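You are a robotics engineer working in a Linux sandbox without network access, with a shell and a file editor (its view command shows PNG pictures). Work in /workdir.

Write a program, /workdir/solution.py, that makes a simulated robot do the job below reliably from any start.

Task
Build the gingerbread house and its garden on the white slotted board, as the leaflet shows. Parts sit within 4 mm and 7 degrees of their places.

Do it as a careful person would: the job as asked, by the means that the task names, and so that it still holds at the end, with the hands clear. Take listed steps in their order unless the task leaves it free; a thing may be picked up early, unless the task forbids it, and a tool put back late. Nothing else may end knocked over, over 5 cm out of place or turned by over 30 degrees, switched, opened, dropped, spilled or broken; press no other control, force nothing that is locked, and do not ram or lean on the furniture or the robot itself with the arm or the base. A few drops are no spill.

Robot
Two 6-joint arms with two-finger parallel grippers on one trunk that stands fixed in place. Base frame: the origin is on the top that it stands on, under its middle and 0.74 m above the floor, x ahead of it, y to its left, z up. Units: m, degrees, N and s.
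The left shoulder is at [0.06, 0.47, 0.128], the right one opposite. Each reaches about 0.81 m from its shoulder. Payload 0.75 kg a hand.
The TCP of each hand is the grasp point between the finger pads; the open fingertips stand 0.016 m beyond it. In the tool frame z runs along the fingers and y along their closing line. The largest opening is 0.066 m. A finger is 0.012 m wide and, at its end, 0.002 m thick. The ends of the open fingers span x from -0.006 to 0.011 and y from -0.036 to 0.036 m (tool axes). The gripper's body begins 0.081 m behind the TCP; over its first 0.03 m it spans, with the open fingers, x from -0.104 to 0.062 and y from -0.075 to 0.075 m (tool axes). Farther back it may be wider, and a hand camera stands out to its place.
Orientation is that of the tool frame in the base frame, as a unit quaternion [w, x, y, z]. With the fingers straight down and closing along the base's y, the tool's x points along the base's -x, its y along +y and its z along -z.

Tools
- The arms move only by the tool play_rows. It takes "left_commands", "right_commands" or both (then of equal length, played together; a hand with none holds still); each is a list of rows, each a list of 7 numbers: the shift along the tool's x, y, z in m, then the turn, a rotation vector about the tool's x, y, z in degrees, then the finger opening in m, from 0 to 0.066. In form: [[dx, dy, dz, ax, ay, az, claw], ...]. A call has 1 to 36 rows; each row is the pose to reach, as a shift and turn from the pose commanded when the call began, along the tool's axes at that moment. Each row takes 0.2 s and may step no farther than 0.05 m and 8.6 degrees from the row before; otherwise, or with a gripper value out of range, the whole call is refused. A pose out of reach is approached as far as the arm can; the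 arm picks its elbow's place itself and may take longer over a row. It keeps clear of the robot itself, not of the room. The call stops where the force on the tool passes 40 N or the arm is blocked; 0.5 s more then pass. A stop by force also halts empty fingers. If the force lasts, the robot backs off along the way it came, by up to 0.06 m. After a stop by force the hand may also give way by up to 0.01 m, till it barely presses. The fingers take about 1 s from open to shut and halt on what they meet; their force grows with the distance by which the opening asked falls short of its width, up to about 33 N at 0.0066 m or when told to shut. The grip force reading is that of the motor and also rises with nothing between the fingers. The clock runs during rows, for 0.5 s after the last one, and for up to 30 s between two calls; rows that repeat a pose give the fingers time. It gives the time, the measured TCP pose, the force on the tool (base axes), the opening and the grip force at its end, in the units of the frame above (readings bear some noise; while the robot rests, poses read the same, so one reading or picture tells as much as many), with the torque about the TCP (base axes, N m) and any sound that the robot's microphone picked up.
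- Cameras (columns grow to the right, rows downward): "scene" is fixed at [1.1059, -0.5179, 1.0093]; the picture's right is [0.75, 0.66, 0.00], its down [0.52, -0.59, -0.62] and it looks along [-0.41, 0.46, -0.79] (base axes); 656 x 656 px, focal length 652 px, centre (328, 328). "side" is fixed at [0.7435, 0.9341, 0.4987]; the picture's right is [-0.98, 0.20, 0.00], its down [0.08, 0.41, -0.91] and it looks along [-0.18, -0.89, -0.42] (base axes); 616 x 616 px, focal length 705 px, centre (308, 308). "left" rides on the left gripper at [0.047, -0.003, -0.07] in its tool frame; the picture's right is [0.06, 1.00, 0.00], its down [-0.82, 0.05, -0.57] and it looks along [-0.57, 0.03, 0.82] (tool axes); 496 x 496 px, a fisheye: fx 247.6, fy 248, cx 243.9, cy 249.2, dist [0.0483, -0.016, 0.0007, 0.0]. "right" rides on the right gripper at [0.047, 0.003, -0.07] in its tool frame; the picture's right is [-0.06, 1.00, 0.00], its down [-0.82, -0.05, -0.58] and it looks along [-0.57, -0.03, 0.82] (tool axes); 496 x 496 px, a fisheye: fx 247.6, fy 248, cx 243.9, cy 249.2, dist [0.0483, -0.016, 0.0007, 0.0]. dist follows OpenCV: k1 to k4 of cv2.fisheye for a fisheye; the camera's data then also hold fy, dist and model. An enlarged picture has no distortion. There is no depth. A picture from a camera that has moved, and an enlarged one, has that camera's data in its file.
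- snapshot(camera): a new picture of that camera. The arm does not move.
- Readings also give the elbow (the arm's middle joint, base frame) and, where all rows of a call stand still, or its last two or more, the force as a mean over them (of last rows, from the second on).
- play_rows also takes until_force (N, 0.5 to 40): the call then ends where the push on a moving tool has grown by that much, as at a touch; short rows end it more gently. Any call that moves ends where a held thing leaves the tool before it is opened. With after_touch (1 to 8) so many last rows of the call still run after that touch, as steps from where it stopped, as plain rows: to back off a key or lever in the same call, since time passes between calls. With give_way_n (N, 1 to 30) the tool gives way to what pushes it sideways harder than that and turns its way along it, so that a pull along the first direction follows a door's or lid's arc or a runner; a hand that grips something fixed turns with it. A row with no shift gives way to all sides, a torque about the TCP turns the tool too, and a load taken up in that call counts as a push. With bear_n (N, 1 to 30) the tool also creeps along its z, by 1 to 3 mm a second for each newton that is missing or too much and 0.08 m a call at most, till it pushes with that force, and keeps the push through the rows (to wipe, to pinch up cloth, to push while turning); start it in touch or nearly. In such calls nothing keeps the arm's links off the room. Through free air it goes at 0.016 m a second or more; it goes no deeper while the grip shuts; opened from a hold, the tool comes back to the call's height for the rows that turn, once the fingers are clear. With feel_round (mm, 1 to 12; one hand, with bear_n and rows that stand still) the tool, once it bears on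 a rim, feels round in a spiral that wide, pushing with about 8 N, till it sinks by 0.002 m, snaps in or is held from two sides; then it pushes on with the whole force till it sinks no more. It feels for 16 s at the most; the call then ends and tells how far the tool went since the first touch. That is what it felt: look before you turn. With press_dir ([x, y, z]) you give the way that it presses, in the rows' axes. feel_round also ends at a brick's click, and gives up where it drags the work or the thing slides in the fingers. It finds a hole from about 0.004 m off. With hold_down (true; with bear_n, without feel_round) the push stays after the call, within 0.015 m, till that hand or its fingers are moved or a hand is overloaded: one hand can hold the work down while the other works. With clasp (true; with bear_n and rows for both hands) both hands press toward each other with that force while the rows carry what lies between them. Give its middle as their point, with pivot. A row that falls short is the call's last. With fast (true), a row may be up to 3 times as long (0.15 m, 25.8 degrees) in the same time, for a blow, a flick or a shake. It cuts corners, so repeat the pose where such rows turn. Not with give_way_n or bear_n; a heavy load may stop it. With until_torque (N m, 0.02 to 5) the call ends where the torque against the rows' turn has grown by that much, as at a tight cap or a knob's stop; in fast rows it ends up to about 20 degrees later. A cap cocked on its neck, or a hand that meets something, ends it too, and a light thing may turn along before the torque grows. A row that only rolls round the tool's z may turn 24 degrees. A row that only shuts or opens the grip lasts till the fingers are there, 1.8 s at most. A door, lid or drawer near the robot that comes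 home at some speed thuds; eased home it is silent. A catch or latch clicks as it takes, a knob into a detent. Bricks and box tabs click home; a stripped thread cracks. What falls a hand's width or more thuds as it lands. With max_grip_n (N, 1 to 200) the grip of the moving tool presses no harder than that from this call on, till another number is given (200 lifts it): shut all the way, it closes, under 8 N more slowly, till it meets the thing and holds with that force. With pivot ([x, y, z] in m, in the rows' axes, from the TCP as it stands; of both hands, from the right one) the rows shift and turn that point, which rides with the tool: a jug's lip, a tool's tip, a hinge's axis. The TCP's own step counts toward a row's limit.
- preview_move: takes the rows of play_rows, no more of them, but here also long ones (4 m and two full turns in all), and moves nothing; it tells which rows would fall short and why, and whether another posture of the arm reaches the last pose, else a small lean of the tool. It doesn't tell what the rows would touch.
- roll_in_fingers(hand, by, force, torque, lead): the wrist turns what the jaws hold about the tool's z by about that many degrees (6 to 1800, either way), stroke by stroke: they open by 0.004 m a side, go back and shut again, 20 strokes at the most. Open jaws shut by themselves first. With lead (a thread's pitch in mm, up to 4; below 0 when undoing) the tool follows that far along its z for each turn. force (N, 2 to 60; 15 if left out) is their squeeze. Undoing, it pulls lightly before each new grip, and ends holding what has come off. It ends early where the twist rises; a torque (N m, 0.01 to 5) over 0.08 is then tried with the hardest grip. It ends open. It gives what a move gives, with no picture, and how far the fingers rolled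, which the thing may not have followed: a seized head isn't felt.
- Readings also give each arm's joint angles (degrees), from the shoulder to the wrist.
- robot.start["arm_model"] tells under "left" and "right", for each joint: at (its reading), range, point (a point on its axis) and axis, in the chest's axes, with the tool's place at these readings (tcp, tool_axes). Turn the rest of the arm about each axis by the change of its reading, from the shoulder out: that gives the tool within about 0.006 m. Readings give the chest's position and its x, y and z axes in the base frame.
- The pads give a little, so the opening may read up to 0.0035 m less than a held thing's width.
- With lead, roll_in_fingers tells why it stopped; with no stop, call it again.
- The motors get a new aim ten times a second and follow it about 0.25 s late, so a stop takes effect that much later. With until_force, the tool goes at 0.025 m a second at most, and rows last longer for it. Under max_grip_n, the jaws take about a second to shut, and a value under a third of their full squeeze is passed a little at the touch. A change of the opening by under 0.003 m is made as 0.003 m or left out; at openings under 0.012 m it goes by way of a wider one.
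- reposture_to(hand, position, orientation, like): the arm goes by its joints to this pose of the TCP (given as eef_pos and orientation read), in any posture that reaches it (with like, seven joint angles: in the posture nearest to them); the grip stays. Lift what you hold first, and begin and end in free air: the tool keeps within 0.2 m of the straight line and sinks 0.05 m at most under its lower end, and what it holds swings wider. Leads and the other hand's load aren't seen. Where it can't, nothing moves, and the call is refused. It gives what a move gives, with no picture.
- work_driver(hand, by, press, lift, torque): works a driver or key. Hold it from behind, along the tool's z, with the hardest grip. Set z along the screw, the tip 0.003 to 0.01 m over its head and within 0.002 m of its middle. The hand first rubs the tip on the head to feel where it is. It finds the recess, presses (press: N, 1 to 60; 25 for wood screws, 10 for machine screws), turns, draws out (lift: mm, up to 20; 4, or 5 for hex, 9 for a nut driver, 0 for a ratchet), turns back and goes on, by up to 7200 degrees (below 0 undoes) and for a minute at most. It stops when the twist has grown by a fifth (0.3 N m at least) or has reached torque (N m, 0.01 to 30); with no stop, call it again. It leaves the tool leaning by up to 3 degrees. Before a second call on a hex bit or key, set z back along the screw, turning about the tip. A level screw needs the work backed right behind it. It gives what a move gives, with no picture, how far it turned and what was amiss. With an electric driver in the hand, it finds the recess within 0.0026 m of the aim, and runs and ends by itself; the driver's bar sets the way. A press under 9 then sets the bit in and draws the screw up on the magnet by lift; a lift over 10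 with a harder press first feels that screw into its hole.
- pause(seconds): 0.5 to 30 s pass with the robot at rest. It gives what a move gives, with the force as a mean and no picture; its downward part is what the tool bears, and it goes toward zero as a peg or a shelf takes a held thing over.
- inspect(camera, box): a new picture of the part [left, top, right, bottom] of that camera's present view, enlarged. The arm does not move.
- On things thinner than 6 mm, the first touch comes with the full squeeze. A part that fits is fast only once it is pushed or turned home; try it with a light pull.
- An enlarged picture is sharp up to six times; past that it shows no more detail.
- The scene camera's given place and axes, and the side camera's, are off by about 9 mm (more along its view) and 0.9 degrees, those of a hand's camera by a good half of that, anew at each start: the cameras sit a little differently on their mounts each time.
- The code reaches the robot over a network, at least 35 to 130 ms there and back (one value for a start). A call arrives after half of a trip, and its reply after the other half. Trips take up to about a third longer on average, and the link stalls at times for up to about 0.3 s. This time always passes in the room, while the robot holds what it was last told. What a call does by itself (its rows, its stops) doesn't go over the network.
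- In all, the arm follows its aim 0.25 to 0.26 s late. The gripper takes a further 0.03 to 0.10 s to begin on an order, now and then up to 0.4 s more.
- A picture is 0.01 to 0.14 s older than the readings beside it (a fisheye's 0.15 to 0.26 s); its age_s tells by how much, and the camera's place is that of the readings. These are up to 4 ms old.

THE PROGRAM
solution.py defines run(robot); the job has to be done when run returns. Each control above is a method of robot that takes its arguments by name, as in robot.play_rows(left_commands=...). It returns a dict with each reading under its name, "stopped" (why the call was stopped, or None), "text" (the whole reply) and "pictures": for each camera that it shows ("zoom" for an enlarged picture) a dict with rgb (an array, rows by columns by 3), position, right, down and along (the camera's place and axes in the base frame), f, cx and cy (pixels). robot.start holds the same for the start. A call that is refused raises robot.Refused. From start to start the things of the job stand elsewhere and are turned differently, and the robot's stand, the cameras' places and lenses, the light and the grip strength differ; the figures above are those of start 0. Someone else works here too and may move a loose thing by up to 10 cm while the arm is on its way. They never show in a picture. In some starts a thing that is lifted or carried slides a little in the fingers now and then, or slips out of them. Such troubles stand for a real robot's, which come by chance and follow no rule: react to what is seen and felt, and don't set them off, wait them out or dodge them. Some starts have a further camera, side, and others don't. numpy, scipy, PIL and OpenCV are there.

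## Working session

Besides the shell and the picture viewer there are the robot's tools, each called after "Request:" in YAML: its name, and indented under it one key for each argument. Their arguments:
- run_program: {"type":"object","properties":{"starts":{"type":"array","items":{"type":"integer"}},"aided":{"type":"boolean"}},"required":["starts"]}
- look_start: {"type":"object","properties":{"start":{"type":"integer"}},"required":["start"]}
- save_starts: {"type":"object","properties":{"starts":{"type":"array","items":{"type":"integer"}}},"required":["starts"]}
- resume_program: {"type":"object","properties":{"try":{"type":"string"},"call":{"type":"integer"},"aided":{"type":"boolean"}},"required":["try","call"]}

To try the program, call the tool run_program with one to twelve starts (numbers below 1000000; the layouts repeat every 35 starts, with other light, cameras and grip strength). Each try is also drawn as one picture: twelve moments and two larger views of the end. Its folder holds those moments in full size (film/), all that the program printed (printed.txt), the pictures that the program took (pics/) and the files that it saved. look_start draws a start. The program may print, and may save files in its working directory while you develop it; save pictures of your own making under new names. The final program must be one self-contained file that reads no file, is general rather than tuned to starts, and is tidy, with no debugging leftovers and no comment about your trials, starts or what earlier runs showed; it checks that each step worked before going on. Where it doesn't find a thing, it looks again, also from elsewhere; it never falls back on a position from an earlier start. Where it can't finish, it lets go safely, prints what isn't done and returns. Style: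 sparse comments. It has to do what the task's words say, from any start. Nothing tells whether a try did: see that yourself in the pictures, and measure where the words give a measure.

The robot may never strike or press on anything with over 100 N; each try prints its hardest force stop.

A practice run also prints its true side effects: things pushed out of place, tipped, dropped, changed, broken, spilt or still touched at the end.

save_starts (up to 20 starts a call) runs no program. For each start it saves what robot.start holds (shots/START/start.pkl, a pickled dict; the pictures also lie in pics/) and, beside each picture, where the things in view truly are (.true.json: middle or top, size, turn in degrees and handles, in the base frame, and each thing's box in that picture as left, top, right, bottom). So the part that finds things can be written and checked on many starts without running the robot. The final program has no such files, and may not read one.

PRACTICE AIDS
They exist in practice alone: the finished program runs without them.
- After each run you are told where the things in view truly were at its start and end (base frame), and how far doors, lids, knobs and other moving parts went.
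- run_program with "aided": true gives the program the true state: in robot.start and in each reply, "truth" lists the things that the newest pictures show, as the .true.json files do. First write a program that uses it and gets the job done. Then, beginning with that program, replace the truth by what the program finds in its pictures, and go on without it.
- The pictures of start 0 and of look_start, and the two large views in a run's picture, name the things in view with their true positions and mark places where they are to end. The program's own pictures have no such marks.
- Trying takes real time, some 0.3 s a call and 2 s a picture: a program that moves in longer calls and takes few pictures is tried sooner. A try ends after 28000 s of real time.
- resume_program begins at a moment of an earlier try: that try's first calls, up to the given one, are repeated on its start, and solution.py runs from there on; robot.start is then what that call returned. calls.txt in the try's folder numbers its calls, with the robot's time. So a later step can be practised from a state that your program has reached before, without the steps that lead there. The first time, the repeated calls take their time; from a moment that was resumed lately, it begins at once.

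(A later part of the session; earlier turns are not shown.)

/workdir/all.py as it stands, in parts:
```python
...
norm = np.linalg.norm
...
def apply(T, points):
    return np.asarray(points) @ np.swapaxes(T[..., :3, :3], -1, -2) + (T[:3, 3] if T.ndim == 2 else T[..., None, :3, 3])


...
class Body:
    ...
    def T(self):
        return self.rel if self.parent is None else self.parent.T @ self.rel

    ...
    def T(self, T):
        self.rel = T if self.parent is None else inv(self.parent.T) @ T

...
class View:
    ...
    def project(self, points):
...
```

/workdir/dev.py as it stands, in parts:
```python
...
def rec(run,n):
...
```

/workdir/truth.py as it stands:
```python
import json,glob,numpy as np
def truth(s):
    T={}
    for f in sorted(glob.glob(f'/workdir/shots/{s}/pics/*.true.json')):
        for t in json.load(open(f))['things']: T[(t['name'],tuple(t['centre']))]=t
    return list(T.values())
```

```bash
cd /workdir && cat src/b_vision.py src/c_find.py; cat src/z_debug.txt
```

```text
# ---------------------------------------------------------------- vision

# Colour clusters: class, then mean and spread of log(R/G), log(B/G) and log brightness.
CLUSTERS = [
    (TEAL, -.26, -.24, 4.8, .06, .06, .4), (TEAL, -.25, -.3, 3.8, .09, .1, .45),
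    (WHITE, .02, -.19, 5.35, .04, .08, .17), (WHITE, .07, -.31, 4.8, .045, .09, .4),
    (GINGER, .6, -1.17, 3.35, .09, .22, .3), (GINGER, .53, -.97, 4.4, .09, .19, .33), (GINGER, .44, -.75, 4.1, .08, .13, .55),
    (GREEN, -.38, -1.13, 3.5, .17, .24, .45), (GREEN, -.58, -1.0, 4.3, .14, .2, .4), (GREEN, -.18, -.75, 4.0, .11, .17, .55),
    (RED, .9, -.72, 3.4, .11, .14, .5), (RED, 1.22, -.62, 4.15, .17, .18, .5),
    (PINK, .5, -.15, 5.15, .13, .06, .17), (PINK, .75, -.35, 4.5, .1, .14, .33), (BLUE, -.45, .17, 4.4, .18, .12, .5),
    (DARK, .4, -.55, 2.65, .18, .2, .3), (DARK, .1, -.28, 3.1, .12, .15, .5),
    (WOOD, .23, -.45, 4.75, .05, .07, .3), (WOOD, .21, -.52, 4.0, .07, .11, .4), (CREAM, .13, -.41, 4.85, .055, .05, .35)]


SWELL = .7


def lookup(image, u):
    flat = u.reshape(-1, 2).astype(np.float32)
    rows = -(-len(flat) // 1024)
    grid = np.resize(flat, (rows, 1024, 2))
    values = cv2.remap(image, grid, None, cv2.INTER_LINEAR, borderMode=cv2.BORDER_REPLICATE)
    return values.reshape(rows * 1024, -1)[:len(flat)].reshape(u.shape[:-1] + image.shape[2:])


def camera_pose(picture):
    T = shift(*np.array(picture['position']) * 1000)
    T[:3, :3] = Rotation.from_matrix(np.c_[picture['right'], picture['down'], picture['along']]).as_matrix()
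    return T


class View:
    """A picture with its lens, the body that stands for its camera, and the parts of the robot that block it."""

    def __init__(self, picture, camera, shade=()):
        self.camera, self.shade = camera, list(shade)
        self.rgb = np.asarray(picture['rgb'], np.float32)
        self.size = np.array(self.rgb.shape[1::-1])
        self.f = np.array([picture['f'], picture.get('fy', picture['f'])])
        self.c = np.array([picture['cx'], picture['cy']]) - .5
        self.dist = picture['dist'] if picture.get('model') == 'fisheye' else None
        self.tone = np.sqrt(cv2.GaussianBlur(self.rgb, (0, 0), .5) + 4) * 16
        self.maps = {}

    def project(self, points):
        p = apply(inv(self.camera.T), points)
        if self.dist is None:
            return p[..., :2] / np.maximum(p[..., 2:], 1e-3) * self.f + self.c
        r = norm(p[..., :2], axis=-1, keepdims=True) + 1e-9
        a = np.arctan2(r, p[..., 2:])
        a = np.minimum(a, 1.6)
        return p[..., :2] / r * a * np.polyval([*self.dist[::-1], 1], a * a) * self.f + self.c

    def rays(self, u):
        m = (np.asarray(u, float) - self.c) / self.f
        if self.dist is not None:
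            a = r = norm(m, axis=-1, keepdims=True) + 1e-9
            for _ in range(5):
                a = r / np.polyval([*self.dist[::-1], 1], a * a)
            m = m / r * np.tan(np.minimum(a, 1.5))
        return unit(np.concatenate([m, np.ones_like(m[..., :1])], -1)) @ self.camera.T[:3, :3].T

    def on_plane(self, u, z):
        eye, d = self.camera.T[:3, 3], self.rays(u)
        return eye + d * (z - eye[2]) / np.minimum(d[..., 2:], -1e-3)

    def inside(self, u, border=4):
        ok = np.all((u > border) & (u < self.size - 1 - border), -1)
        return ok if self.dist is None else ok & (norm((u - self.c) / self.f, axis=-1) < 1.07)

    def colour(self, colour, blur=0):
        """How much each pixel looks like this colour class."""
        if not self.maps:
            log = np.log(cv2.GaussianBlur(self.rgb, (0, 0), .6) + 6)
            r, g, b = cv2.split(log)
            features = r - g, b - g, (r + g + b) / 3
            like = np.zeros((len(COLOURS),) + r.shape, np.float32)
            for c, *numbers in CLUSTERS:
                d = 1 + sum(np.square((x - m) / s) for x, m, s in zip(features, numbers, numbers[3:])) / 5
                like[c] += 1 / (np.square(np.square(d)) * np.float32(np.prod(numbers[3:]) ** .5))
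            total = like[:CREAM].sum(0) + 1e-3
            like[CREAM] /= like[CREAM] + total / 2
            like[:CREAM] /= total
            like[RED] += .7 * like[PINK]
            like[ANY] = 1
            self.maps = {(c, 0): m for c, m in enumerate(like)}
        if (colour, blur) not in self.maps:
            self.maps[colour, blur] = cv2.GaussianBlur(self.maps[colour, 0], (0, 0), blur)
        return self.maps[colour, blur]

    def freeze(self):
        self.camera, self.shade = self.camera.frozen(), [body.frozen() for body in self.shade]
        return self

    def shaded(self):
        u = np.stack(np.meshgrid(*[np.arange(2., n, 4) for n in self.size]), -1)
        points = self.camera.T[:3, 3] + self.rays(u).reshape(-1, 3) * max(self.camera.T[2, 3] * 1.3, 200)
        mask = self.hidden(points, []).reshape(u.shape[:2]).astype(np.uint8)
        return cv2.resize(mask, tuple(self.size), interpolation=cv2.INTER_NEAREST)

    def hidden(self, points, blockers, owner=None):
        eye = self.camera.T[:3, 3]
        ray = points - eye
        length = norm(ray, axis=1)
        out = np.zeros(len(points), bool)
        for body in blockers + self.shade:
            margin = 0 if body is owner else body.margin
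            c = body.centre - eye
            along = np.clip(ray @ c / length, 0, length)
            near = np.flatnonzero(~out & (norm(ray * (along / length)[:, None] - c, axis=1) < body.shape.radius + margin))
            if len(near):
                I = inv(body.T)
                out[near] = body.shape.entry(apply(I, points[near]), apply(I, eye), margin).max(1) >= 0
        return out

    def edges(self, body, blockers, spacing):
        """Visible edge samples in the body's frame: point, direction, outward, colour, is outline."""
        shape, T = body.shape, body.T
        eye = apply(inv(T), self.camera.T[:3, 3])
        e = shape.edges
        sight = unit(eye - e[:, :3])
        f1, f2 = np.sum(sight * e[:, 6:9], 1), np.sum(sight * e[:, 9:12], 1)
        rim = e[:, 13] > 0
        outline = np.where(rim, f1 > .15, (f1 > 0) != (f2 > 0))
        crease = (np.minimum(f1, f2) > .12) & (np.sum(e[:, 6:9] * e[:, 9:12], 1) < .8) & ~rim
        outward = np.where(rim[:, None], e[:, 9:12], unit(e[:, 6:9] + e[:, 9:12]))
        across = unit(np.cross(e[:, 3:6], sight))
        across *= np.sign(np.sum(across * outward, 1))[:, None]
        rounding = across - (e[:, 6:9] + e[:, 9:12]) / (1 + np.sum(e[:, 6:9] * e[:, 9:12], 1))[:, None]
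        rows = np.c_[e[:, :3] + shape.bevel * rounding * (outline & ~rim)[:, None], e[:, 3:6], outward, e[:, 12], outline, e[:, 14],
                     unit(e[:, 6:9] + e[:, 9:12] * ~rim[:, None]) * (.25 + shape.bevel * outline[:, None])]
        rows = rows[outline | crease]
        if shape.ball:
            centre, radius, colour = shape.ball
            rows[:, 9] = ANY
            axis, d = unit(eye - centre), norm(eye - centre)
            a = unit(np.cross(axis, [.3, .5, .8]))
            ring = np.array([np.cos(t) * a + np.sin(t) * np.cross(axis, a) for t in np.arange(48) * np.pi / 24])
            out = ring * np.sqrt(max(1 - (radius / d) ** 2, 0)) + axis * radius / d
            rows = np.vstack([rows, np.c_[centre + radius * out, np.cross(axis, ring), out,
                                          np.tile([colour, 1, radius * np.pi / 24], (48, 1)), out * .5]])
        p = apply(T, rows[:, :3])
        u = self.project(p)
        pixels = norm(self.project(p + rows[:, 3:6] @ T[:3, :3].T * .1) - u, axis=1) * 10 * rows[:, 11]
        keep = self.inside(u) & ((np.arange(len(u)) * .618034) % 1 < pixels / spacing)
        rows = rows[keep]
        return rows[~self.hidden(apply(T, rows[:, :3] + rows[:, 12:15]), blockers, body), :11]


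class Fit:
    """Moves the free bodies so that the edges of the shown ones match the pictures.

    free maps each body to the covariance of its pose about its pivot.
    """

    def __init__(self, views, shown, free, blockers, spacing=4.):
        self.views, self.shown, self.blockers, self.spacing = views, shown, blockers, spacing
        self.free = list(free)
        self.start, self.turned = [body.rel for body in free], [np.eye(4) for _ in free]
        self.root = np.zeros((6 * len(free),) * 2)
        for i, cov in enumerate(free.values()):
            values, axes = np.linalg.eigh(cov)
            self.root[6 * i:6 * i + 6, 6 * i:6 * i + 6] = axes * np.sqrt(np.maximum(values, 0))
        self.root = self.root[:, norm(self.root, axis=0) > 1e-5]
        self.x = np.zeros(self.root.shape[1])
        self.cov = np.eye(len(self.x))
        self.tally = {}
        self.sample()

    def sample(self):
        self.sets = [(view, body, rows) for view in self.views for body in self.shown
                     for rows in [view.edges(body, self.blockers, self.spacing)] if len(rows)]

    def set(self, x, chosen=slice(None)):
        self.x = self.x.copy()
        self.x[chosen] = x
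        for body, rel, v, turned in zip(self.free, self.start, (self.root @ self.x).reshape(-1, 6), self.turned):
            body.rel = rel @ about(body.pivot, from_twist(v)) @ turned

    def linear(self):
        """Pixels, outward normals, pixel Jacobians and pixels per mm of all samples."""
        out = []
        for view, body, rows in self.sets:
            T = body.T
            p = apply(T, rows[:, :3])
            u = view.project(p[:, None] + np.r_[np.zeros((1, 3)), np.eye(3) * .05])
            u, dp = u[:, 0], (u[:, 1:] - u[:, :1]).transpose(0, 2, 1) * 20
            t = unit(np.einsum('nij,nj->ni', dp, rows[:, 3:6] @ T[:3, :3].T))
            n = t[:, ::-1] * [1, -1]
            n *= np.where(np.einsum('ni,nij,nj->n', n, dp, rows[:, 6:9] @ T[:3, :3].T) < 0, -1, 1)[:, None]
            J = np.zeros((len(p), 2, len(self.root)))
            for i, node in enumerate(self.free):
                sign = (node in body.line()) - (node in view.camera.line())
                if sign:
                    N = node.T
                    d = dp @ N[:3, :3] * sign
                    J[..., 6 * i:6 * i + 3] = d
                    J[..., 6 * i + 3:6 * i + 6] = np.cross((apply(inv(N), p) - node.pivot)[:, None], d)
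            out.append((u, n, J @ self.root, norm(dp, axis=(1, 2)) / 1.41))
        return [np.concatenate(part) for part in zip(*out)]

    def groups(self, shown):
        """Indices of the outline samples of each view and colour."""
        found, first = {}, 0
        for view, body, rows in self.sets:
            for colour in np.unique(rows[:, 9]).astype(int) if body in shown else ():
                index = first + np.flatnonzero((rows[:, 9] == colour) & (rows[:, 10] > 0))
                found[view, colour] = np.r_[found.get((view, colour), index[:0]), index]
            first += len(rows)
        return {key: index for key, index in found.items() if len(index)}

    def search(self, moved=None, shown=None, tries=240):
        """Coarse stage: a shrinking random search for the pose whose outlines enclose the right colours."""
        rng = np.random.default_rng(len(self.x))
        chosen = np.flatnonzero(np.abs(self.root[np.repeat([b in (moved or self.free) for b in self.free], 6)]).sum(0))
        block = np.ix_(chosen, chosen)
        mean, cov, one = self.x[chosen], self.cov[block], np.eye(len(chosen))
        for stage in range(15):
            if stage % 4 == 0:
                if stage:
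                    self.set(mean, chosen)
                    self.sample()
                base, groups = mean, self.groups(shown or self.shown)
                if not groups:
                    return self
                u, n, J, _ = self.linear()
                stride = 1 + sum(map(len, groups.values())) // 260
                groups, J = {key: index[::stride] for key, index in groups.items()}, J[..., chosen]
                Jn = np.einsum('ni,nid->nd', n, J)[np.concatenate(list(groups.values()))]
            width = np.sqrt(np.mean(np.sum(Jn @ cov * Jn, 1)))
            if width < (.7 if stage else 1.5):
                break
            blur = int(2 ** np.clip(np.round(np.log2(width * .3)), 0, 3))
            x = mean + rng.standard_normal((tries, len(mean))) @ np.linalg.cholesky(cov + 1e-9 * one).T
            x[0] = mean
            score = -.4 * np.sum(x * x, 1)
            for (view, colour), index in groups.items():
                w = u[index] + np.einsum('nid,kd->kni', J[index], x - base, optimize=True)
                image, d = view.colour(colour, blur), n[index] * blur * 1.6
                score += (lookup(image, w - d) - lookup(image, w + d)).sum(1) * stride
            best = x[np.argsort(-score)[:tries // 10]]
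            weights = np.linspace(1, .1, len(best))
            step = best - mean
            mean = np.average(best, 0, weights)
            cov = .25 * cov + .6 * np.cov(best.T, aweights=weights).reshape(cov.shape) + .1 * step.T @ step / len(best)
        if stage:
            self.set(mean, chosen)
            self.cov[block] = np.linalg.inv(np.linalg.inv(9 * cov + 1e-9 * one) + one)
            self.sample()
        return self

    def aim(self, part, doubt):
        """Turns a lollipop about its ball until its stick lies on a bar, which may be lighter or darker than its ground."""
        a, b = np.meshgrid(*[np.arange(-.5, .5, .018)] * 2)
        turns = about((0, 0, STICK), turn(0, a.ravel()) @ turn(1, b.ravel()))
        poses, ball = part.T @ turns, apply(part.T, (0, 0, STICK))
        axis = apply(poses, np.outer(np.linspace(2.5, STICK - BALL, 14), UP))
        score = -2 * (a * a + b * b).ravel() / doubt ** 2
        for view in self.views:
            eye = view.camera.T[:3, 3]
            sight = unit(axis - eye)
            side = unit(np.cross(sight, poses[:, None, :3, 2]))
            onward = np.cross(sight[:, :1], side[:, :1])

            def step(points, way):
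                u = view.project(points[:, :, None] + way[:, :, None] * [[1.5], [3.6]])
                change = norm(np.diff(lookup(view.tone, u), axis=2)[:, :, 0], axis=-1)
                return change / (change + 12)

            seen = view.inside(view.project(axis)) & (norm(np.cross(sight, ball - eye), axis=-1) > BALL + 1)
            seen[seen] = ~view.hidden(axis[seen], [body for body in self.blockers if body is not part])
            bar = np.minimum(step(axis, side), step(axis, -side)) - .3
            bar[:, :1] += 3 * (step(axis[:, :1], onward) - .4)
            score += np.sum(bar * seen, 1)
        log('   aim', score.max(), np.degrees([a.ravel()[score.argmax()], b.ravel()[score.argmax()]]), level=2)  #D
        i = self.free.index(part)
        self.turned[i] = self.turned[i] @ turns[score.argmax()]
        self.set(self.x)
        self.sample()

    def refine(self, rounds=5):
        """Fine stage: pairs each sample with a nearby colour step and solves for the poses."""
        reach = np.arange(-7, 8.)
        for k in range(rounds):
            if not self.sets:
                return self
< truncated lines 290-300 >
...e(first, first + len(rows))
                profile[i] = sum(lookup(view.tone, w[i] + s * side[i]) for s in (-1, 0, 1)) / 3
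                first += len(rows)
            slope = norm(profile[:, 2:] - profile[:, :-2], axis=2)
            a, b, c = slope[:, :-2], slope[:, 1:-1], slope[:, 2:]
            offset = reach[2:-2] + np.clip(.5 * (a - c) / np.minimum(a - 2 * b + c, -1e-6), -.5, .5)
            strength = np.where((b > a) & (b >= c) & (b > 7), b / (b + 25), 0)
            outline = np.zeros(len(u), bool)
            for (view, colour), index in self.groups(self.shown).items():
                like = lookup(view.colour(colour), w[index])
                strength[index] *= np.clip(.45 + like[:, :-4] - .7 * like[:, 4:], .12, 1.2)
                outline[index] = True
            noise = np.hypot(.45, .15 * scale) * np.where(outline, 1, 1.6)
            width = np.hypot(noise * 1.6, np.sqrt(np.sum(J @ self.cov * J, 1)) + 2 * .4 ** k)
            merit = strength / (1 + (offset / width[:, None]) ** 2) ** 1.5
            pick = merit.argmax(1)
            r, sure = offset[np.arange(len(u)), pick], strength[np.arange(len(u)), pick]
            # Blur swells or shrinks each outline a little, so that its size tells little about its distance.
            owner = np.repeat(np.arange(len(self.sets)), [len(rows) for _, _, rows in self.sets])
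            J = np.c_[J, SWELL * np.eye(len(self.sets))[owner] * outline[:, None]]
            x = start = np.r_[self.x, np.zeros(len(self.sets))]
            for j in range(4):
                miss = (r - J @ (x - start)) / np.hypot(noise * 1.5, width * .5 ** j)
                weight = np.minimum(sure * 2, 1) / (1 + miss ** 2) ** 2 / noise ** 2 * self.spacing / 12
                information = J.T * weight @ J + np.eye(len(x))
                x = np.linalg.solve(information, J.T * weight @ (r + J @ start))
            hit = (sure > .1) & (np.abs(r - J @ (x - start)) < 2 * noise)
            self.cov = np.linalg.inv(information)[:len(self.x), :len(self.x)]
            self.set(x[:len(self.x)])
        self.tally, first = {}, 0
        for view, body, rows in self.sets:
            i = slice(first, first + len(rows))
            self.tally[view, body] = np.sum(np.c_[outline, hit & outline, hit * np.minimum(sure * 3, 1) - .3][i], 0)
            first += len(rows)
        self.residual = u, n, r, hit  #D
        return self

    def count(self, bodies, views=None):
        """The outline samples in view, those of them that were found, and the support by all edges."""
        return sum((self.tally.get((view, body), 0) for view in views or self.views for body in bodies), np.zeros(3))

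    def seen(self, *bodies, views=None):
        return self.count(bodies, views)[0]

    def share(self, *bodies, views=None):
        """The part of these bodies' visible outlines that was found in the pictures."""
        return self.count(bodies, views)[1] / (self.seen(*bodies, views=views) + 3)

    def agreement(self, *bodies):
        """Like share, but the picture that agrees least counts as much as all together."""
        shares = [self.share(*bodies, views=[v]) for v in self.views if self.seen(*bodies, views=[v]) > 25]
        return (self.share(*bodies) + min(shares + [self.share(*bodies)])) / 2

    def covariance(self, body):
        root = self.root[6 * self.free.index(body):][:6]
        return root @ self.cov @ root.T

    def undo(self):
        for body, rel in zip(self.free, self.start):
            body.rel = rel


# ---------------------------------------------------------------- finding things anywhere

BASES = ('board', 'house rack', 'garden rack')
REGION = np.array([(130, -700), (790, 720)])


def rests(kind):
    """The attitudes in which a thing may be found."""
    if kind in TAB:
        return [np.eye(4), turn(0, rad(90))]
    if kind in LOLLIPOPS:
        return [turn(1, rad(a)) for a in (0, 25, 45, 60, 72, 81, 90, 100, 115, 135)]
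    if kind == 'chimney':
        return [np.eye(4), turn(0, rad(90)), turn(1, rad(90)), turn(0, np.pi)]
    return [np.eye(4), turn(0, rad(140)), turn(1, rad(160))] if kind == 'roof' else [np.eye(4)]


def gaps(shape, poses, others):
    """Clearance between a shape at each of these poses and the other bodies or the table."""
    p = apply(poses, shape.cloud[::1 + len(shape.cloud) // 60])
    least = apply(poses, shape.corners)[..., 2].min(1)
    centres = apply(poses, shape.centre[None])[:, 0]
    for other in others:
        near = other.distance(centres) < shape.radius + 5
        if near.any():
            least[near] = np.minimum(least[near], other.distance(p[near]).min(1))
    return least


class Evidence:
    """For each colour, where a picture shows it although no known thing accounts for it."""

    def __init__(self, view, known):
        self.view, self.maps = view, {}
        size = tuple(view.size[::-1])
        self.taken, self.covered = np.zeros((len(COLOURS),) + size, np.uint8), view.shaded.copy()
        for body in known:
            for points, colour in body.shape.pieces:
                flat = body.kind in BASES + ('leaflet',)
                u = view.project(apply(body.T, body.shape.cloud if flat and len(body.shape.pieces) == 1 else points))
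                hull = cv2.convexHull(np.clip(u, -9000, 9000).round().astype(np.int32))
                for image in (list(self.taken) if body.kind == 'leaflet' else [self.taken[colour]]) + [self.covered] * (not flat):
                    cv2.fillConvexPoly(image, hull, 1)
                    cv2.polylines(image, [hull], True, 1, 3)
        self.taken[[RED, PINK]] = self.taken[RED] | self.taken[PINK]

    def map(self, colour):
        if colour not in self.maps:
            like = self.view.colour(colour)
            self.maps[colour] = like * (1 - self.taken[colour]) * (1 - .5 * self.covered) - .6 * (1 - like) * (1 - self.covered)
        return self.maps[colour]

    def peaks(self, colour, radius, count):
        """Pixels at the middle of the strongest blobs of about this size (mm) over the table."""
        view = self.view
        u = np.stack(np.meshgrid(*[np.arange(0, n, 2.) for n in view.size]), -1)
        p = view.on_plane(u, 20)
        size = radius * view.f[0] / 2 / norm(p - view.camera.T[:3, 3], axis=-1)
        valid = view.inside(u, 1) & np.all((p[..., :2] > REGION[0]) & (p[..., :2] < REGION[1]), -1)
        level = np.clip(np.round(np.log2(size * .6) * 2), 0, 9)
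        small, value = np.maximum(self.map(colour), 0)[::2, ::2] * valid, np.zeros(valid.shape)
        for k in np.unique(level[valid]):
            value[valid & (level == k)] = cv2.GaussianBlur(small, (0, 0), 2 ** (k / 2))[valid & (level == k)]
        found = []
        while len(found) < count and value.max() > .1:
            i = np.unravel_index(value.argmax(), value.shape)
            found.append(u[i])
            value[norm(u - u[i], axis=-1) < 2.4 * size[i]] = 0
        return found

    def score(self, poses, skin):
        """The area of the right colour, less that of a wrong one, and the area in view."""
        p = apply(poses, skin[:, :3])
        normal = skin[:, 3:6] @ np.swapaxes(poses[:, :3, :3], 1, 2)
        u = self.view.project(p)
        area = np.maximum(np.sum(normal * unit(self.view.camera.T[:3, 3] - p), -1), 0) * skin[:, 7] * self.view.inside(u, 1)
        total = 0
        for colour in np.unique(skin[:, 6]).astype(int):
            i = skin[:, 6] == colour
            total = total + np.sum(area[:, i] * lookup(self.map(colour), u[:, i]), 1)
        return np.array([total, area.sum(1)])


def colour_match(body, views, known):
    score, area = sum(Evidence(view, known).score(body.T[None], body.shape.skin(700)) for view in views)
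    return score[0] / (area[0] + 1)


def propose(kind, views, known, count=3):
    """Poses in which a thing of this kind would explain the pictures, best first, each with its quality."""
    shape, rng = SHAPES[kind], np.random.default_rng(0)
    large = kind in BASES + ('leaflet',)
    evidence = [Evidence(view, known) for view in views]
    middle = shape.ball[0] if shape.ball else shape.centre
    key, radius = shape.ball[:0:-1] if shape.ball else (shape.pieces[0][1], shape.radius * .5)
    skins = [shape.skin(n) for n in (120, 700)]
    for k, T in RACK_SEATS.get(kind, ()):
        if k in TAB:
            skins = [np.vstack([s, np.c_[apply(T, t[:, :3]), t[:, 3:6] @ T[:3, :3].T, t[:, 6:]]])
                     for s, t in zip(skins, (SHAPES[k].skin(14), SHAPES[k].skin(50)))]
    solid = [b for b in known if b.kind in SHAPES]

    def merit(poses, skin, lawful=True):
        score, area = sum(e.score(poses, skin) for e in evidence)
        if lawful and not large:
            score = score - area * np.minimum(.04 * np.maximum(np.abs(gaps(shape, poses, solid)) - 1.5, 0), .6)
        return score, score / (area + 1)

    attitudes = np.array([turn(2, a) @ R for R in rests(kind) for a in rad(np.arange(0, 360, 12))])
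    offsets = apply(attitudes, middle[None])[:, 0]
    heights = offsets[:, 2] - apply(attitudes, shape.corners)[..., 2].min(1)
    levels, stray = ([0, 5, 14, 20, 28], 0) if shape.ball else ([0] * 60, .45) if large else ([0, 14, 20] * 5, .4)
    seeds, spots = [], []
    for e in evidence:
        for u in e.peaks(key, radius, 3):
            spot = e.view.on_plane(u, 20)
            if any(norm(spot - s) < .6 * radius for s in spots):
                continue
            spots.append(spot)
            poses = np.tile(attitudes, (len(levels), 1, 1))
            z = np.add.outer(levels, heights).reshape(-1, 1)
            poses[:, :3, 3] = e.view.on_plane(u[None], z) - np.tile(offsets, (len(levels), 1))
            poses[:, :2, 3] += rng.standard_normal((len(poses), 2)) * radius * stray
            poses = poses[np.argsort(-merit(poses, skins[0], False)[0])[:120]]
            score = merit(poses, skins[1])[0]
            for _ in range(4 if large else 2):
                seeds.append((score.max(), poses[score.argmax()]))
                score[np.sum(poses[:, :3, :3] * seeds[-1][1][:3, :3], (1, 2)) > 2.6] = -np.inf
    found = []
    for _, T in sorted(seeds, key=lambda s: -s[0])[:2 * count + 2]:
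        width = np.array([radius * .2, radius * .2, 3 * (not large), .1 * (not large), .1 * (not large), .15])
        for k in range(7):
            v = rng.standard_normal((50, 6)) * width * .68 ** k
            v[0] = 0
            c = apply(T, middle)
            moves = np.tile(np.eye(4), (len(v), 1, 1))
            moves[:, :3, :3] = Rotation.from_rotvec(v[:, 3:]).as_matrix()
            moves[:, :3, 3] = c + v[:, :3] - moves[:, :3, :3] @ c
            score, quality = merit(moves @ T, skins[1])
            T = moves[score.argmax()] @ T
        found.append((score.max(), quality[score.argmax()], T))
    return [(T, quality) for _, quality, T in sorted(found, key=lambda f: -f[0])[:count]]


import pickle, time as _time, traceback, sys
np.set_printoptions(precision=2, suppress=True, linewidth=250)
_LOG = {'f': None, 'n': 0, 't0': _time.time(), 'robot': None, 'save': True}


def tw(T):
    v = to_twist(T)
    return np.r_[v[:3], np.degrees(v[3:])].round(1)


def log(*a, level=1):
    if _LOG['f'] is None:
        _LOG['f'] = open('log.txt', 'w', buffering=1)
    print('%4d' % (_time.time() - _LOG['t0']), '#' * (level - 1), *['%.2f' % x if isinstance(x, float) else x for x in a], file=_LOG['f'])


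def draw(view, bodies, blockers=None, k=2, crop=None, col=(255, 0, 255), im=None, sp=3):
    if im is None:
        im = cv2.resize(view.rgb[..., ::-1].astype(np.uint8), None, fx=k, fy=k, interpolation=cv2.INTER_CUBIC)
    for b in bodies:
        r = view.edges(b, bodies if blockers is None else blockers, sp / k * 2)
        for u, o in zip(view.project(apply(b.T, r[:, :3])), r[:, 10]):
            cv2.circle(im, tuple(np.round(((u + .5) * k - .5) * 16).astype(int)), 14, col if o else (255, 255, 0), -1, cv2.LINE_AA, 4)
    if crop is not None:
        im = im[crop[1] * k:crop[3] * k, crop[0] * k:crop[2] * k]
    return im


def record(world, views, fit=None):
    """Saves the state of the world with these views."""
    if not _LOG['save']:
        return
    _LOG['n'] += 1
    arms = {n: (a.tool.T, a.width, a.q, a.error.copy()) for n, a in world.arms.items()}
    V = [dict(jpg=cv2.imencode('.png', v.rgb[..., ::-1].astype(np.uint8))[1], f=v.f, c=v.c, dist=v.dist, T=v.camera.T, shade=[(b.T, (FINGERS + PALM + LINKS).index(b.shape), b.margin) for b in v.shade]) for v in views]
    pickle.dump(dict(views=V, things=[(b.kind, b.T) for b in world.things], parents=[world.things.index(b.parent) if b.parent in world.things else -1 for b in world.things], arms=arms), open('rec%03d.pkl' % _LOG['n'], 'wb'))
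    return _LOG['n']


class Counter:
    """Counts the calls, as calls.txt does."""

    def __init__(self, robot, n=0):
        self.robot, self.start, self.Refused, self.n = robot, robot.start, robot.Refused, n

    def __getattr__(self, name):
        def call(**k):
            self.n += 1
            return getattr(self.robot, name)(**k)
        return call


class _P(pickle.Pickler):
    def persistent_id(self, o):
        if isinstance(o, Counter): return ('robot', 0)
        if isinstance(o, Shape): return ('shape', (list(SHAPES.values()) + FINGERS + PALM + LINKS).index(o))
        if isinstance(o, type) and o.__name__ in ('Body', 'Arm', 'View'): return ('class', o.__name__)


def checkpoint(job, name):
    if not _LOG['save']:
        return
    log('CHECKPOINT', name, 'call', job.robot.n, 'cpu %d' % _time.process_time(), 'robot t', max(a.reply.get('t', 0) for a in job.arms.values()))
    job.whole.maps = {}
    state = dict(job.__dict__); whole = state.pop('whole')
    state['lens'] = dict(f=whole.f[0], cx=whole.c[0] + .5, cy=whole.c[1] + .5, size=whole.size)
    replies = {a: a.reply for a in job.arms.values()}
    for a in replies: a.reply = {k: v for k, v in a.reply.items() if k != 'pictures'}
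    _P(open('cp_%s.pkl' % name, 'wb')).dump((job.robot.n, state))


class Abort(Exception):
    pass


def troubled(job, action, trouble):
    log('TROUBLE', action.__name__, repr(trouble)[:300], getattr(trouble.args[0], 'kind', ''), 'call', job.robot.n, 'at', [f.name for f in traceback.extract_tb(trouble.__traceback__)][1:])
    checkpoint(job, 'trouble%d' % job.robot.n)
    _LOG['troubles'] = _LOG.get('troubles', 0) + 1
    if _LOG['troubles'] >= _LOG.get('limit', 99) or job.setbacks >= _LOG.get('row', 99) or _time.time() - _LOG['t0'] > _LOG.get('budget', 1e9):
        raise Abort()


def restore(robot, path):
    class U(pickle.Unpickler):
        def persistent_load(self, i):
            return robot if i[0] == 'robot' else globals()[i[1]] if i[0] == 'class' else (list(SHAPES.values()) + FINGERS + PALM + LINKS)[i[1]]
    robot.n, state = U(open(path, 'rb')).load()
    job = Job.__new__(Job); lens = state.pop('lens'); job.__dict__.update(state)
    job.whole = View(dict(rgb=np.zeros((*lens['size'][::-1], 3)), **lens), job.scene)
    return job
```

```bash
cd /workdir && cat sim.py simall.sh lg.sh lf.sh ed.py; ls runs | tail -30; df -h . | tail -1; ls runs/021_start191 | head -40
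```

```text
# kinematic dry run: sim.py START | checkpoint.pkl
from dev import *
class Fake:
    class Refused(Exception): pass
    def __init__(s,n): s.start=start(n)
def perfect(job):
    rows=[0]
    class F:
        sound=True; views=[0,0]
        def share(s,*a,**k): return 1.
        def seen(s,*a,**k): return 99
    job.observe=lambda *a:F(); job.glance=job.overview=job.zoom=lambda *a:None; job.robot.n=0; job.lost=[]
    def lose(p):
        if p.parent is None:
            T=p.T; d=T[:3,2]*[1,1,0]
            if p.kind in LOLLIPOPS: p.T=shift(*apply(T,(0,0,STICK))[:2],BALL)@turn(2,np.arctan2(d[1],d[0]))@turn(1,rad(80.3))@shift(z=-STICK)
            else: p.T=shift(*T[:2,3])@turn(2,yaw_of(T))
    job.lose=lose; job.hunt=lambda *a:None; job.tell_sides=job.audit=lambda *a:None; job.inspect=job.withdraw; job.persist=lambda f,*a:f(*a)
    for arm in job.arms.values():
        def follow(path,opening=None,touching=False,force=None,arm=arm):
            if not touching:
                c=room(arm,np.array(path),job.others(arm.held),arm.width if opening is None else opening,5,arm.held)[3:]
                if len(c) and c.min()<0: print('      TOUCH %.1f'%c.min(),c.argmin(),len(c),traceback.extract_stack()[-3].name)
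            rows[0]+=len(path); arm.locate(np.array(path[-1])); arm.aim=arm.q
            if opening is not None: arm.opening=opening; arm.width=arm.width if arm.held else opening
        def grip(o,arm=arm,**k): arm.width=o if o else sys._getframe(1).f_locals.get('width',0); arm.opening=o
        arm.follow=follow; arm.grip=grip; arm.in_step=True
    return rows
import dev
_log=dev.log
def _flog(*a,level=1):
    if level==1 and str(a[0])[:2]!='  ' and a[0]!='RESULT' or a[0]=='  detour': _log(*a)
dev.log=_flog
for a in sys.argv[1:]:
    print('=====',a)
    if a.isdigit():
        job=Job(Fake(int(a))); B=job.things=true_world(int(a)); B.append(Body('leaflet',at(min(300,B[0].T[0,3]-160),0)))
        h,g=[job.named(k)[0] for k in RACK_SEATS]
        B+=[Body('roof',h.T@at(90,-70,14,70),h),Body('roof',h.T@at(110,80,14,10),h),Body('chimney',h.T@at(20,-40,14,30),h),Body('blue lollipop',g.T@at(-26,0,5),g),
            Body('red lollipop',g.T@at(0,170,2.7,100)@turn(1,rad(81))),Body('green lollipop',g.T@at(-130,0,2.7,10)@turn(1,rad(-81)))]
        job.home={b:b.T for b in job.named(*BASES)}
    else: job=restore(Counter(Fake(0)),a)
    rows=perfect(job); job.sits=lambda p,S: astray(p,job.named('board')[0].T@S)[0]<9
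    if os.environ.get('FAST'):
        def step(arm,steps):
            i=job.open_steps(steps)[0]; k,S=STEPS[i]; b=job.named('board')[0]
            if i in (0,9): print('   AT', round(float(miss(b.T,job.benches[arm]))), tw(b.T)[[0,1,5]]-tw(job.benches[arm])[[0,1,5]])
            p=([p for p in job.named(k) if p not in job.built.values()]+[Body(k,S)])[0]; p.parent,p.rel=b,S; job.built[i]=p
        job.step=step
    try: job.work()
    except Exception: print(traceback.format_exc()[-700:])
    print('rows',rows,[round(float(miss(b.T,job.home[b]))) for b in job.home])
#!/bin/bash
# simall.sh cp... : dry runs, two at a time
printf '%s\n' "$@" | xargs -P2 -I{} sh -c 'python3 sim.py {} > v/sim_$(echo {} | tr "/" "_").txt 2>&1'
for a in "$@"; do grep -h -E "${G:-=====|rows|Error|Interrupted:|Awkward:|Failed:|TOUCH|ASIDE|FETCH.*(lolli|chim)|bench}" v/sim_$(echo $a | tr "/" "_").txt | sed -E 's/ +/ /g; s/ lollipop//; s/\. / /g; s/\[ /[/g' | cut -c1-110; done
#!/bin/bash
# lg.sh RUN [regex] [from] [to]
awk -v a=${3:-0} -v b=${4:-999999} '$1+0>=a && $1+0<=b' /workdir/runs/$1/log.txt | grep -v -E '^ *[0-9]+ #' | grep -E "${2:-.}" | sed -E 's/ +/ /g; s/\[ /[/g; s/ \]/]/g; s/\. / /g; s/\.\]/]/g' | cut -c1-${W:-190}
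#!/bin/bash
# lf.sh RUN from to : log with level 2 lines except follow
grep -v -E '^ *[0-9]+ #+ +(LAG|aim|route|follow)' /workdir/runs/$1/log.txt | awk -v a=$2 -v b=$3 '$1+0>=a && $1+0<=b' | sed -E 's/ +/ /g; s/\[ /[/g; s/ \]/]/g; s/\. / /g; s/\.\]/]/g' | cut -c1-${W:-170}
def _p(p): return '/workdir/'+(p if '.' in p else 'src/%s.py'%p)
def sub(p,*pairs):
    p=_p(p); s=open(p).read()
    for a,b in zip(pairs[::2],pairs[1::2]):
        assert s.count(a)==1,(p,a,s.count(a)); s=s.replace(a,b)
    open(p,'w').write(s)
def between(p,a,b,new):
    p=_p(p); s=open(p).read(); assert s.count(a)==1,(a,s.count(a)); i=s.index(a); j=s.index(b,i+1) if b else len(s)
    open(p,'w').write(s[:i]+new+s[j:])
018_start122
018_start123
018_start124
018_start125
018_start127
018_start130
019_start142
019_start143
019_start144
019_start145
019_start149
019_start157
019_start159
019_start160
020_start175
020_start176
020_start177
020_start180
020_start181
020_start182
020_start183
020_start195
021_start185
021_start186
021_start187
021_start188
021_start189
021_start190
021_start191
021_start193
/dev/vda        252G  8.3G   73G  11% /
calls.txt
cp_bench_left.pkl
cp_bench_right.pkl
cp_step0.pkl
cp_step1.pkl
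cp_step2.pkl
cp_step3.pkl
cp_step4.pkl
cp_step5.pkl
cp_step6.pkl
cp_step7.pkl
cp_step8.pkl
cp_step9.pkl
cp_survey.pkl
cp_trouble444.pkl
cp_trouble498.pkl
cp_trouble560.pkl
cp_trouble599.pkl
cp_trouble637.pkl
film
film.png
log.txt
pics
printed.txt
rec001.pkl
rec002.pkl
rec003.pkl
rec004.pkl
rec005.pkl
rec006.pkl
rec007.pkl
rec008.pkl
rec009.pkl
rec010.pkl
rec011.pkl
rec012.pkl
rec013.pkl
rec014.pkl
rec015.pkl
rec016.pkl
```

```bash
cd /workdir && ls runs/021_start185/film; cat mont.py; python3 -c "
from PIL import Image
im=Image.open('runs/021_start185/film.png'); print(im.size)
import glob
for f in sorted(glob.glob('runs/021_start185/film/*'))[-4:]: print(f, Image.open(f).size if f.endswith('png') else '')
"
```

```text
00_0s.png
01_71s.png
02_136s.png
03_210s.png
04_288s.png
05_451s.png
06_604s.png
07_757s.png
08_923s.png
09_1138s.png
10_1257s.png
11_1315s.png
import sys,cv2,numpy as np
def mont(files,cols,out,size=None):
    ims=[cv2.imread(f) if isinstance(f,str) else f for f in files]
    if size: ims=[cv2.resize(i,(size,int(size*i.shape[0]/i.shape[1])),interpolation=cv2.INTER_AREA if size<i.shape[1] else cv2.INTER_CUBIC) for i in ims]
    h=max(i.shape[0] for i in ims);w=max(i.shape[1] for i in ims)
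    rows=(len(ims)+cols-1)//cols
    M=np.zeros((rows*h,cols*w,3),np.uint8)
    for k,i in enumerate(ims): M[k//cols*h:k//cols*h+i.shape[0],k%cols*w:k%cols*w+i.shape[1]]=i
    cv2.imwrite(out,M)
if __name__=='__main__':
    mont(sys.argv[4:],int(sys.argv[2]),sys.argv[1],int(sys.argv[3]) or None)
(1280, 1000)
runs/021_start185/film/08_923s.png (640, 400)
runs/021_start185/film/09_1138s.png (640, 400)
runs/021_start185/film/10_1257s.png (640, 400)
runs/021_start185/film/11_1315s.png (640, 400)
```

View /workdir/runs/021_start193/film.png

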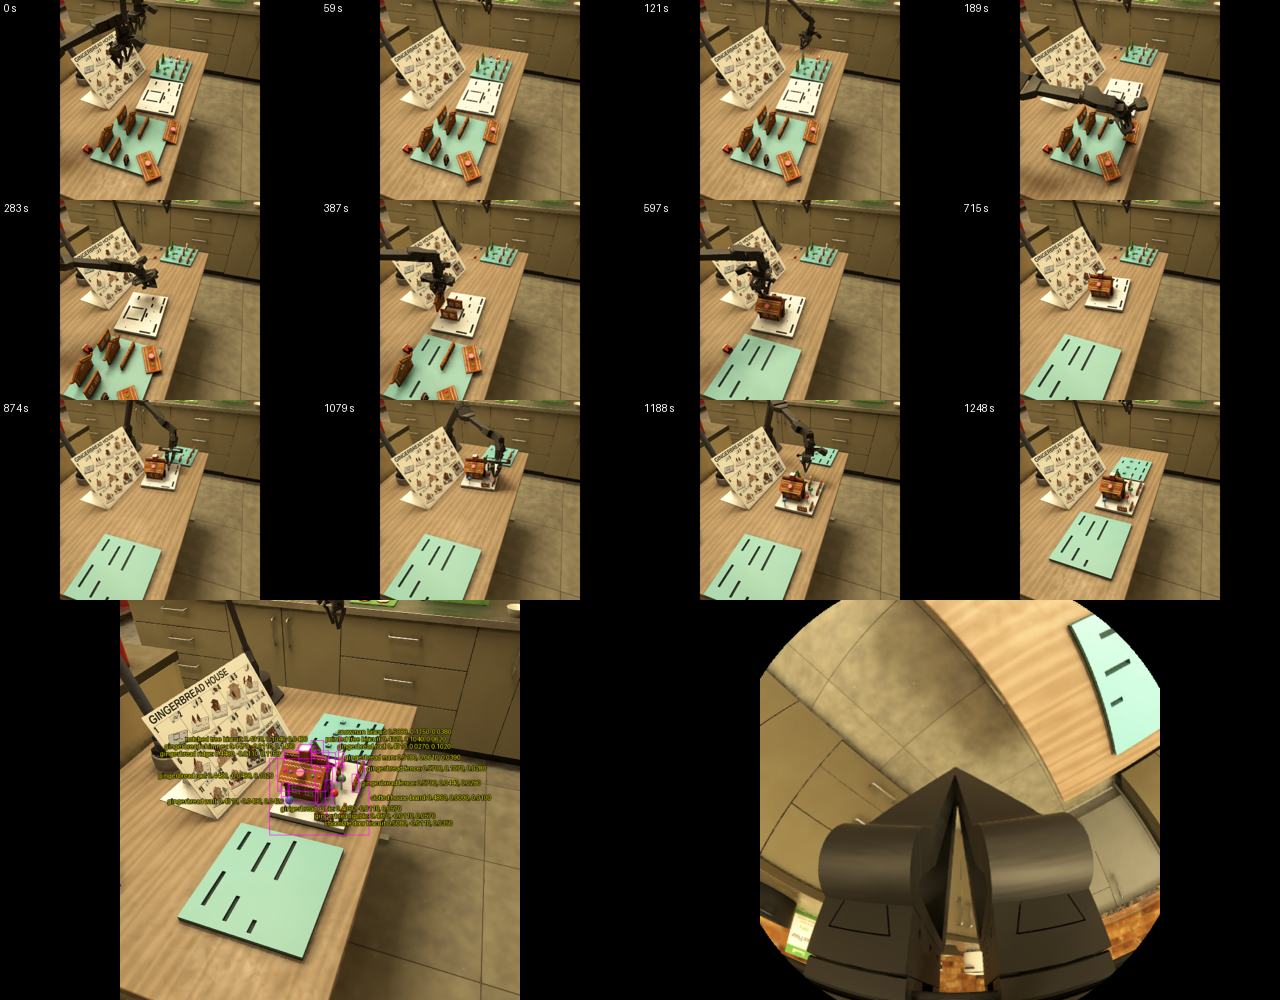

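```bash
cd /workdir && cat show.py crop.py; for r in 185 186 187 188 189 193; do ls runs/021_start$r/pics | tail -6 | tr '\n' ' '; echo; done
```

```text
# show.py RUN size N[:view] ... : overlays of recorded fits
from dev import *
ims=[]; size=int(sys.argv[2])
for a in sys.argv[3:]:
    raw=a.endswith('r'); a=a.rstrip('r'); run=sys.argv[1]
    if '/' in a: run,a=a.split('/')
    V,B,A,d=rec(run,int(a.split(':')[0]))
    for v in (V if ':' not in a else [V[int(a.split(':')[1])]]):
        im=draw(v,[] if raw else B+[],B+(A if not v.shade else []),sp=5); cv2.putText(im,a,(8,40),0,1.3,(0,255,255),3); ims.append(im)
mont(ims,min(len(ims),1980//size),'v/a.png',size)
# crop.py RUN kind size_mm N[:view][r] ... : overlays cropped round a thing (kind or x,y,z)
from dev import *
ims=[]; kind=sys.argv[2]; mm=float(sys.argv[3]); S=int(os.environ.get('S',400))
for a in sys.argv[4:]:
    raw=a.endswith('r'); a=a.rstrip('r'); run=sys.argv[1]
    if '/' in a: run,a=a.split('/')
    V,B,A,d=rec(run,int(a.split(':')[0]))
    c=np.array(eval(kind),float) if ',' in kind else [b for b in B if b.kind==kind.split('#')[0]][int((kind+'#0').split('#')[1])].centre
    for v in (V if ':' not in a else [V[int(a.split(':')[1])]]):
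        u=v.project(c); h=mm/2*v.f[0]/norm(c-v.camera.T[:3,3]); k=S/2/h
        M=np.array([[k,0,S/2-k*u[0]],[0,k,S/2-k*u[1]]]); im=cv2.warpAffine(v.rgb[...,::-1].astype(np.uint8),M,(S,S),flags=cv2.INTER_CUBIC)
        for b in [] if raw else B:
            r=v.edges(b,B,6/k)
            for w,o in zip(v.project(apply(b.T,r[:,:3])),r[:,10]): cv2.circle(im,tuple(np.round((M@[*w,1])*16).astype(int)),16,(255,0,255) if o else (255,255,0),-1,cv2.LINE_AA,4)
        cv2.putText(im,a,(6,24),0,.8,(0,255,255),2); ims.append(im)
n=min(len(ims),1600//S); ims+=[ims[0]*0]*(-len(ims)%n)
cv2.imwrite('v/a.png',np.vstack([np.hstack(ims[i:i+n]) for i in range(0,len(ims),n)]))
732_zoom.json 732_zoom.png 733_zoom.json 733_zoom.png 734_zoom.json 734_zoom.png 
666_zoom.json 666_zoom.png 667_zoom.json 667_zoom.png 668_zoom.json 668_zoom.png 
752_zoom.json 752_zoom.png 753_zoom.json 753_zoom.png 754_zoom.json 754_zoom.png 
665_zoom.json 665_zoom.png 666_zoom.json 666_zoom.png 667_zoom.json 667_zoom.png 
649_zoom.json 649_zoom.png 650_zoom.json 650_zoom.png 651_zoom.json 651_zoom.png 
713_zoom.json 713_zoom.png 714_zoom.json 714_zoom.png 715_zoom.json 715_zoom.png 
```

```bash
cd /workdir && cat > endv.py <<'EOF'
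# endv.py RUN... : the last hand views and board zoom of each run, cropped round the board
from dev import *
ims=[]; S=int(os.environ.get('S',400))
for run in sys.argv[1:]:
    n=max(int(f[-7:-4]) for f in glob.glob(f'runs/{run}/rec*.pkl'))
    for m in range(n,n-12,-1):
        V,B,A,d=rec(run,m)
        if len(V)>=5: break
    c=apply([b for b in B if b.kind=='board'][0].T,(0,-10,40))
    for v in [v for v in V if v.dist is not None][:2]+[V[-3]]:
        u=v.project(c); h=330/2*v.f[0]/norm(c-v.camera.T[:3,3]); k=S/2/h
        M=np.array([[k,0,S/2-k*u[0]],[0,k,S/2-k*u[1]]]); im=cv2.warpAffine(v.rgb[...,::-1].astype(np.uint8),M,(S,S),flags=cv2.INTER_CUBIC)
        cv2.putText(im,run[-3:],(6,24),0,.8,(0,255,255),2); ims.append(im)
cv2.imwrite('v/a.png',np.vstack([np.hstack(ims[i:i+3]) for i in range(0,len(ims),3)]))
EOF
S=480 python3 endv.py 021_start185 021_start186 021_start193
```

```text
(no output)
```

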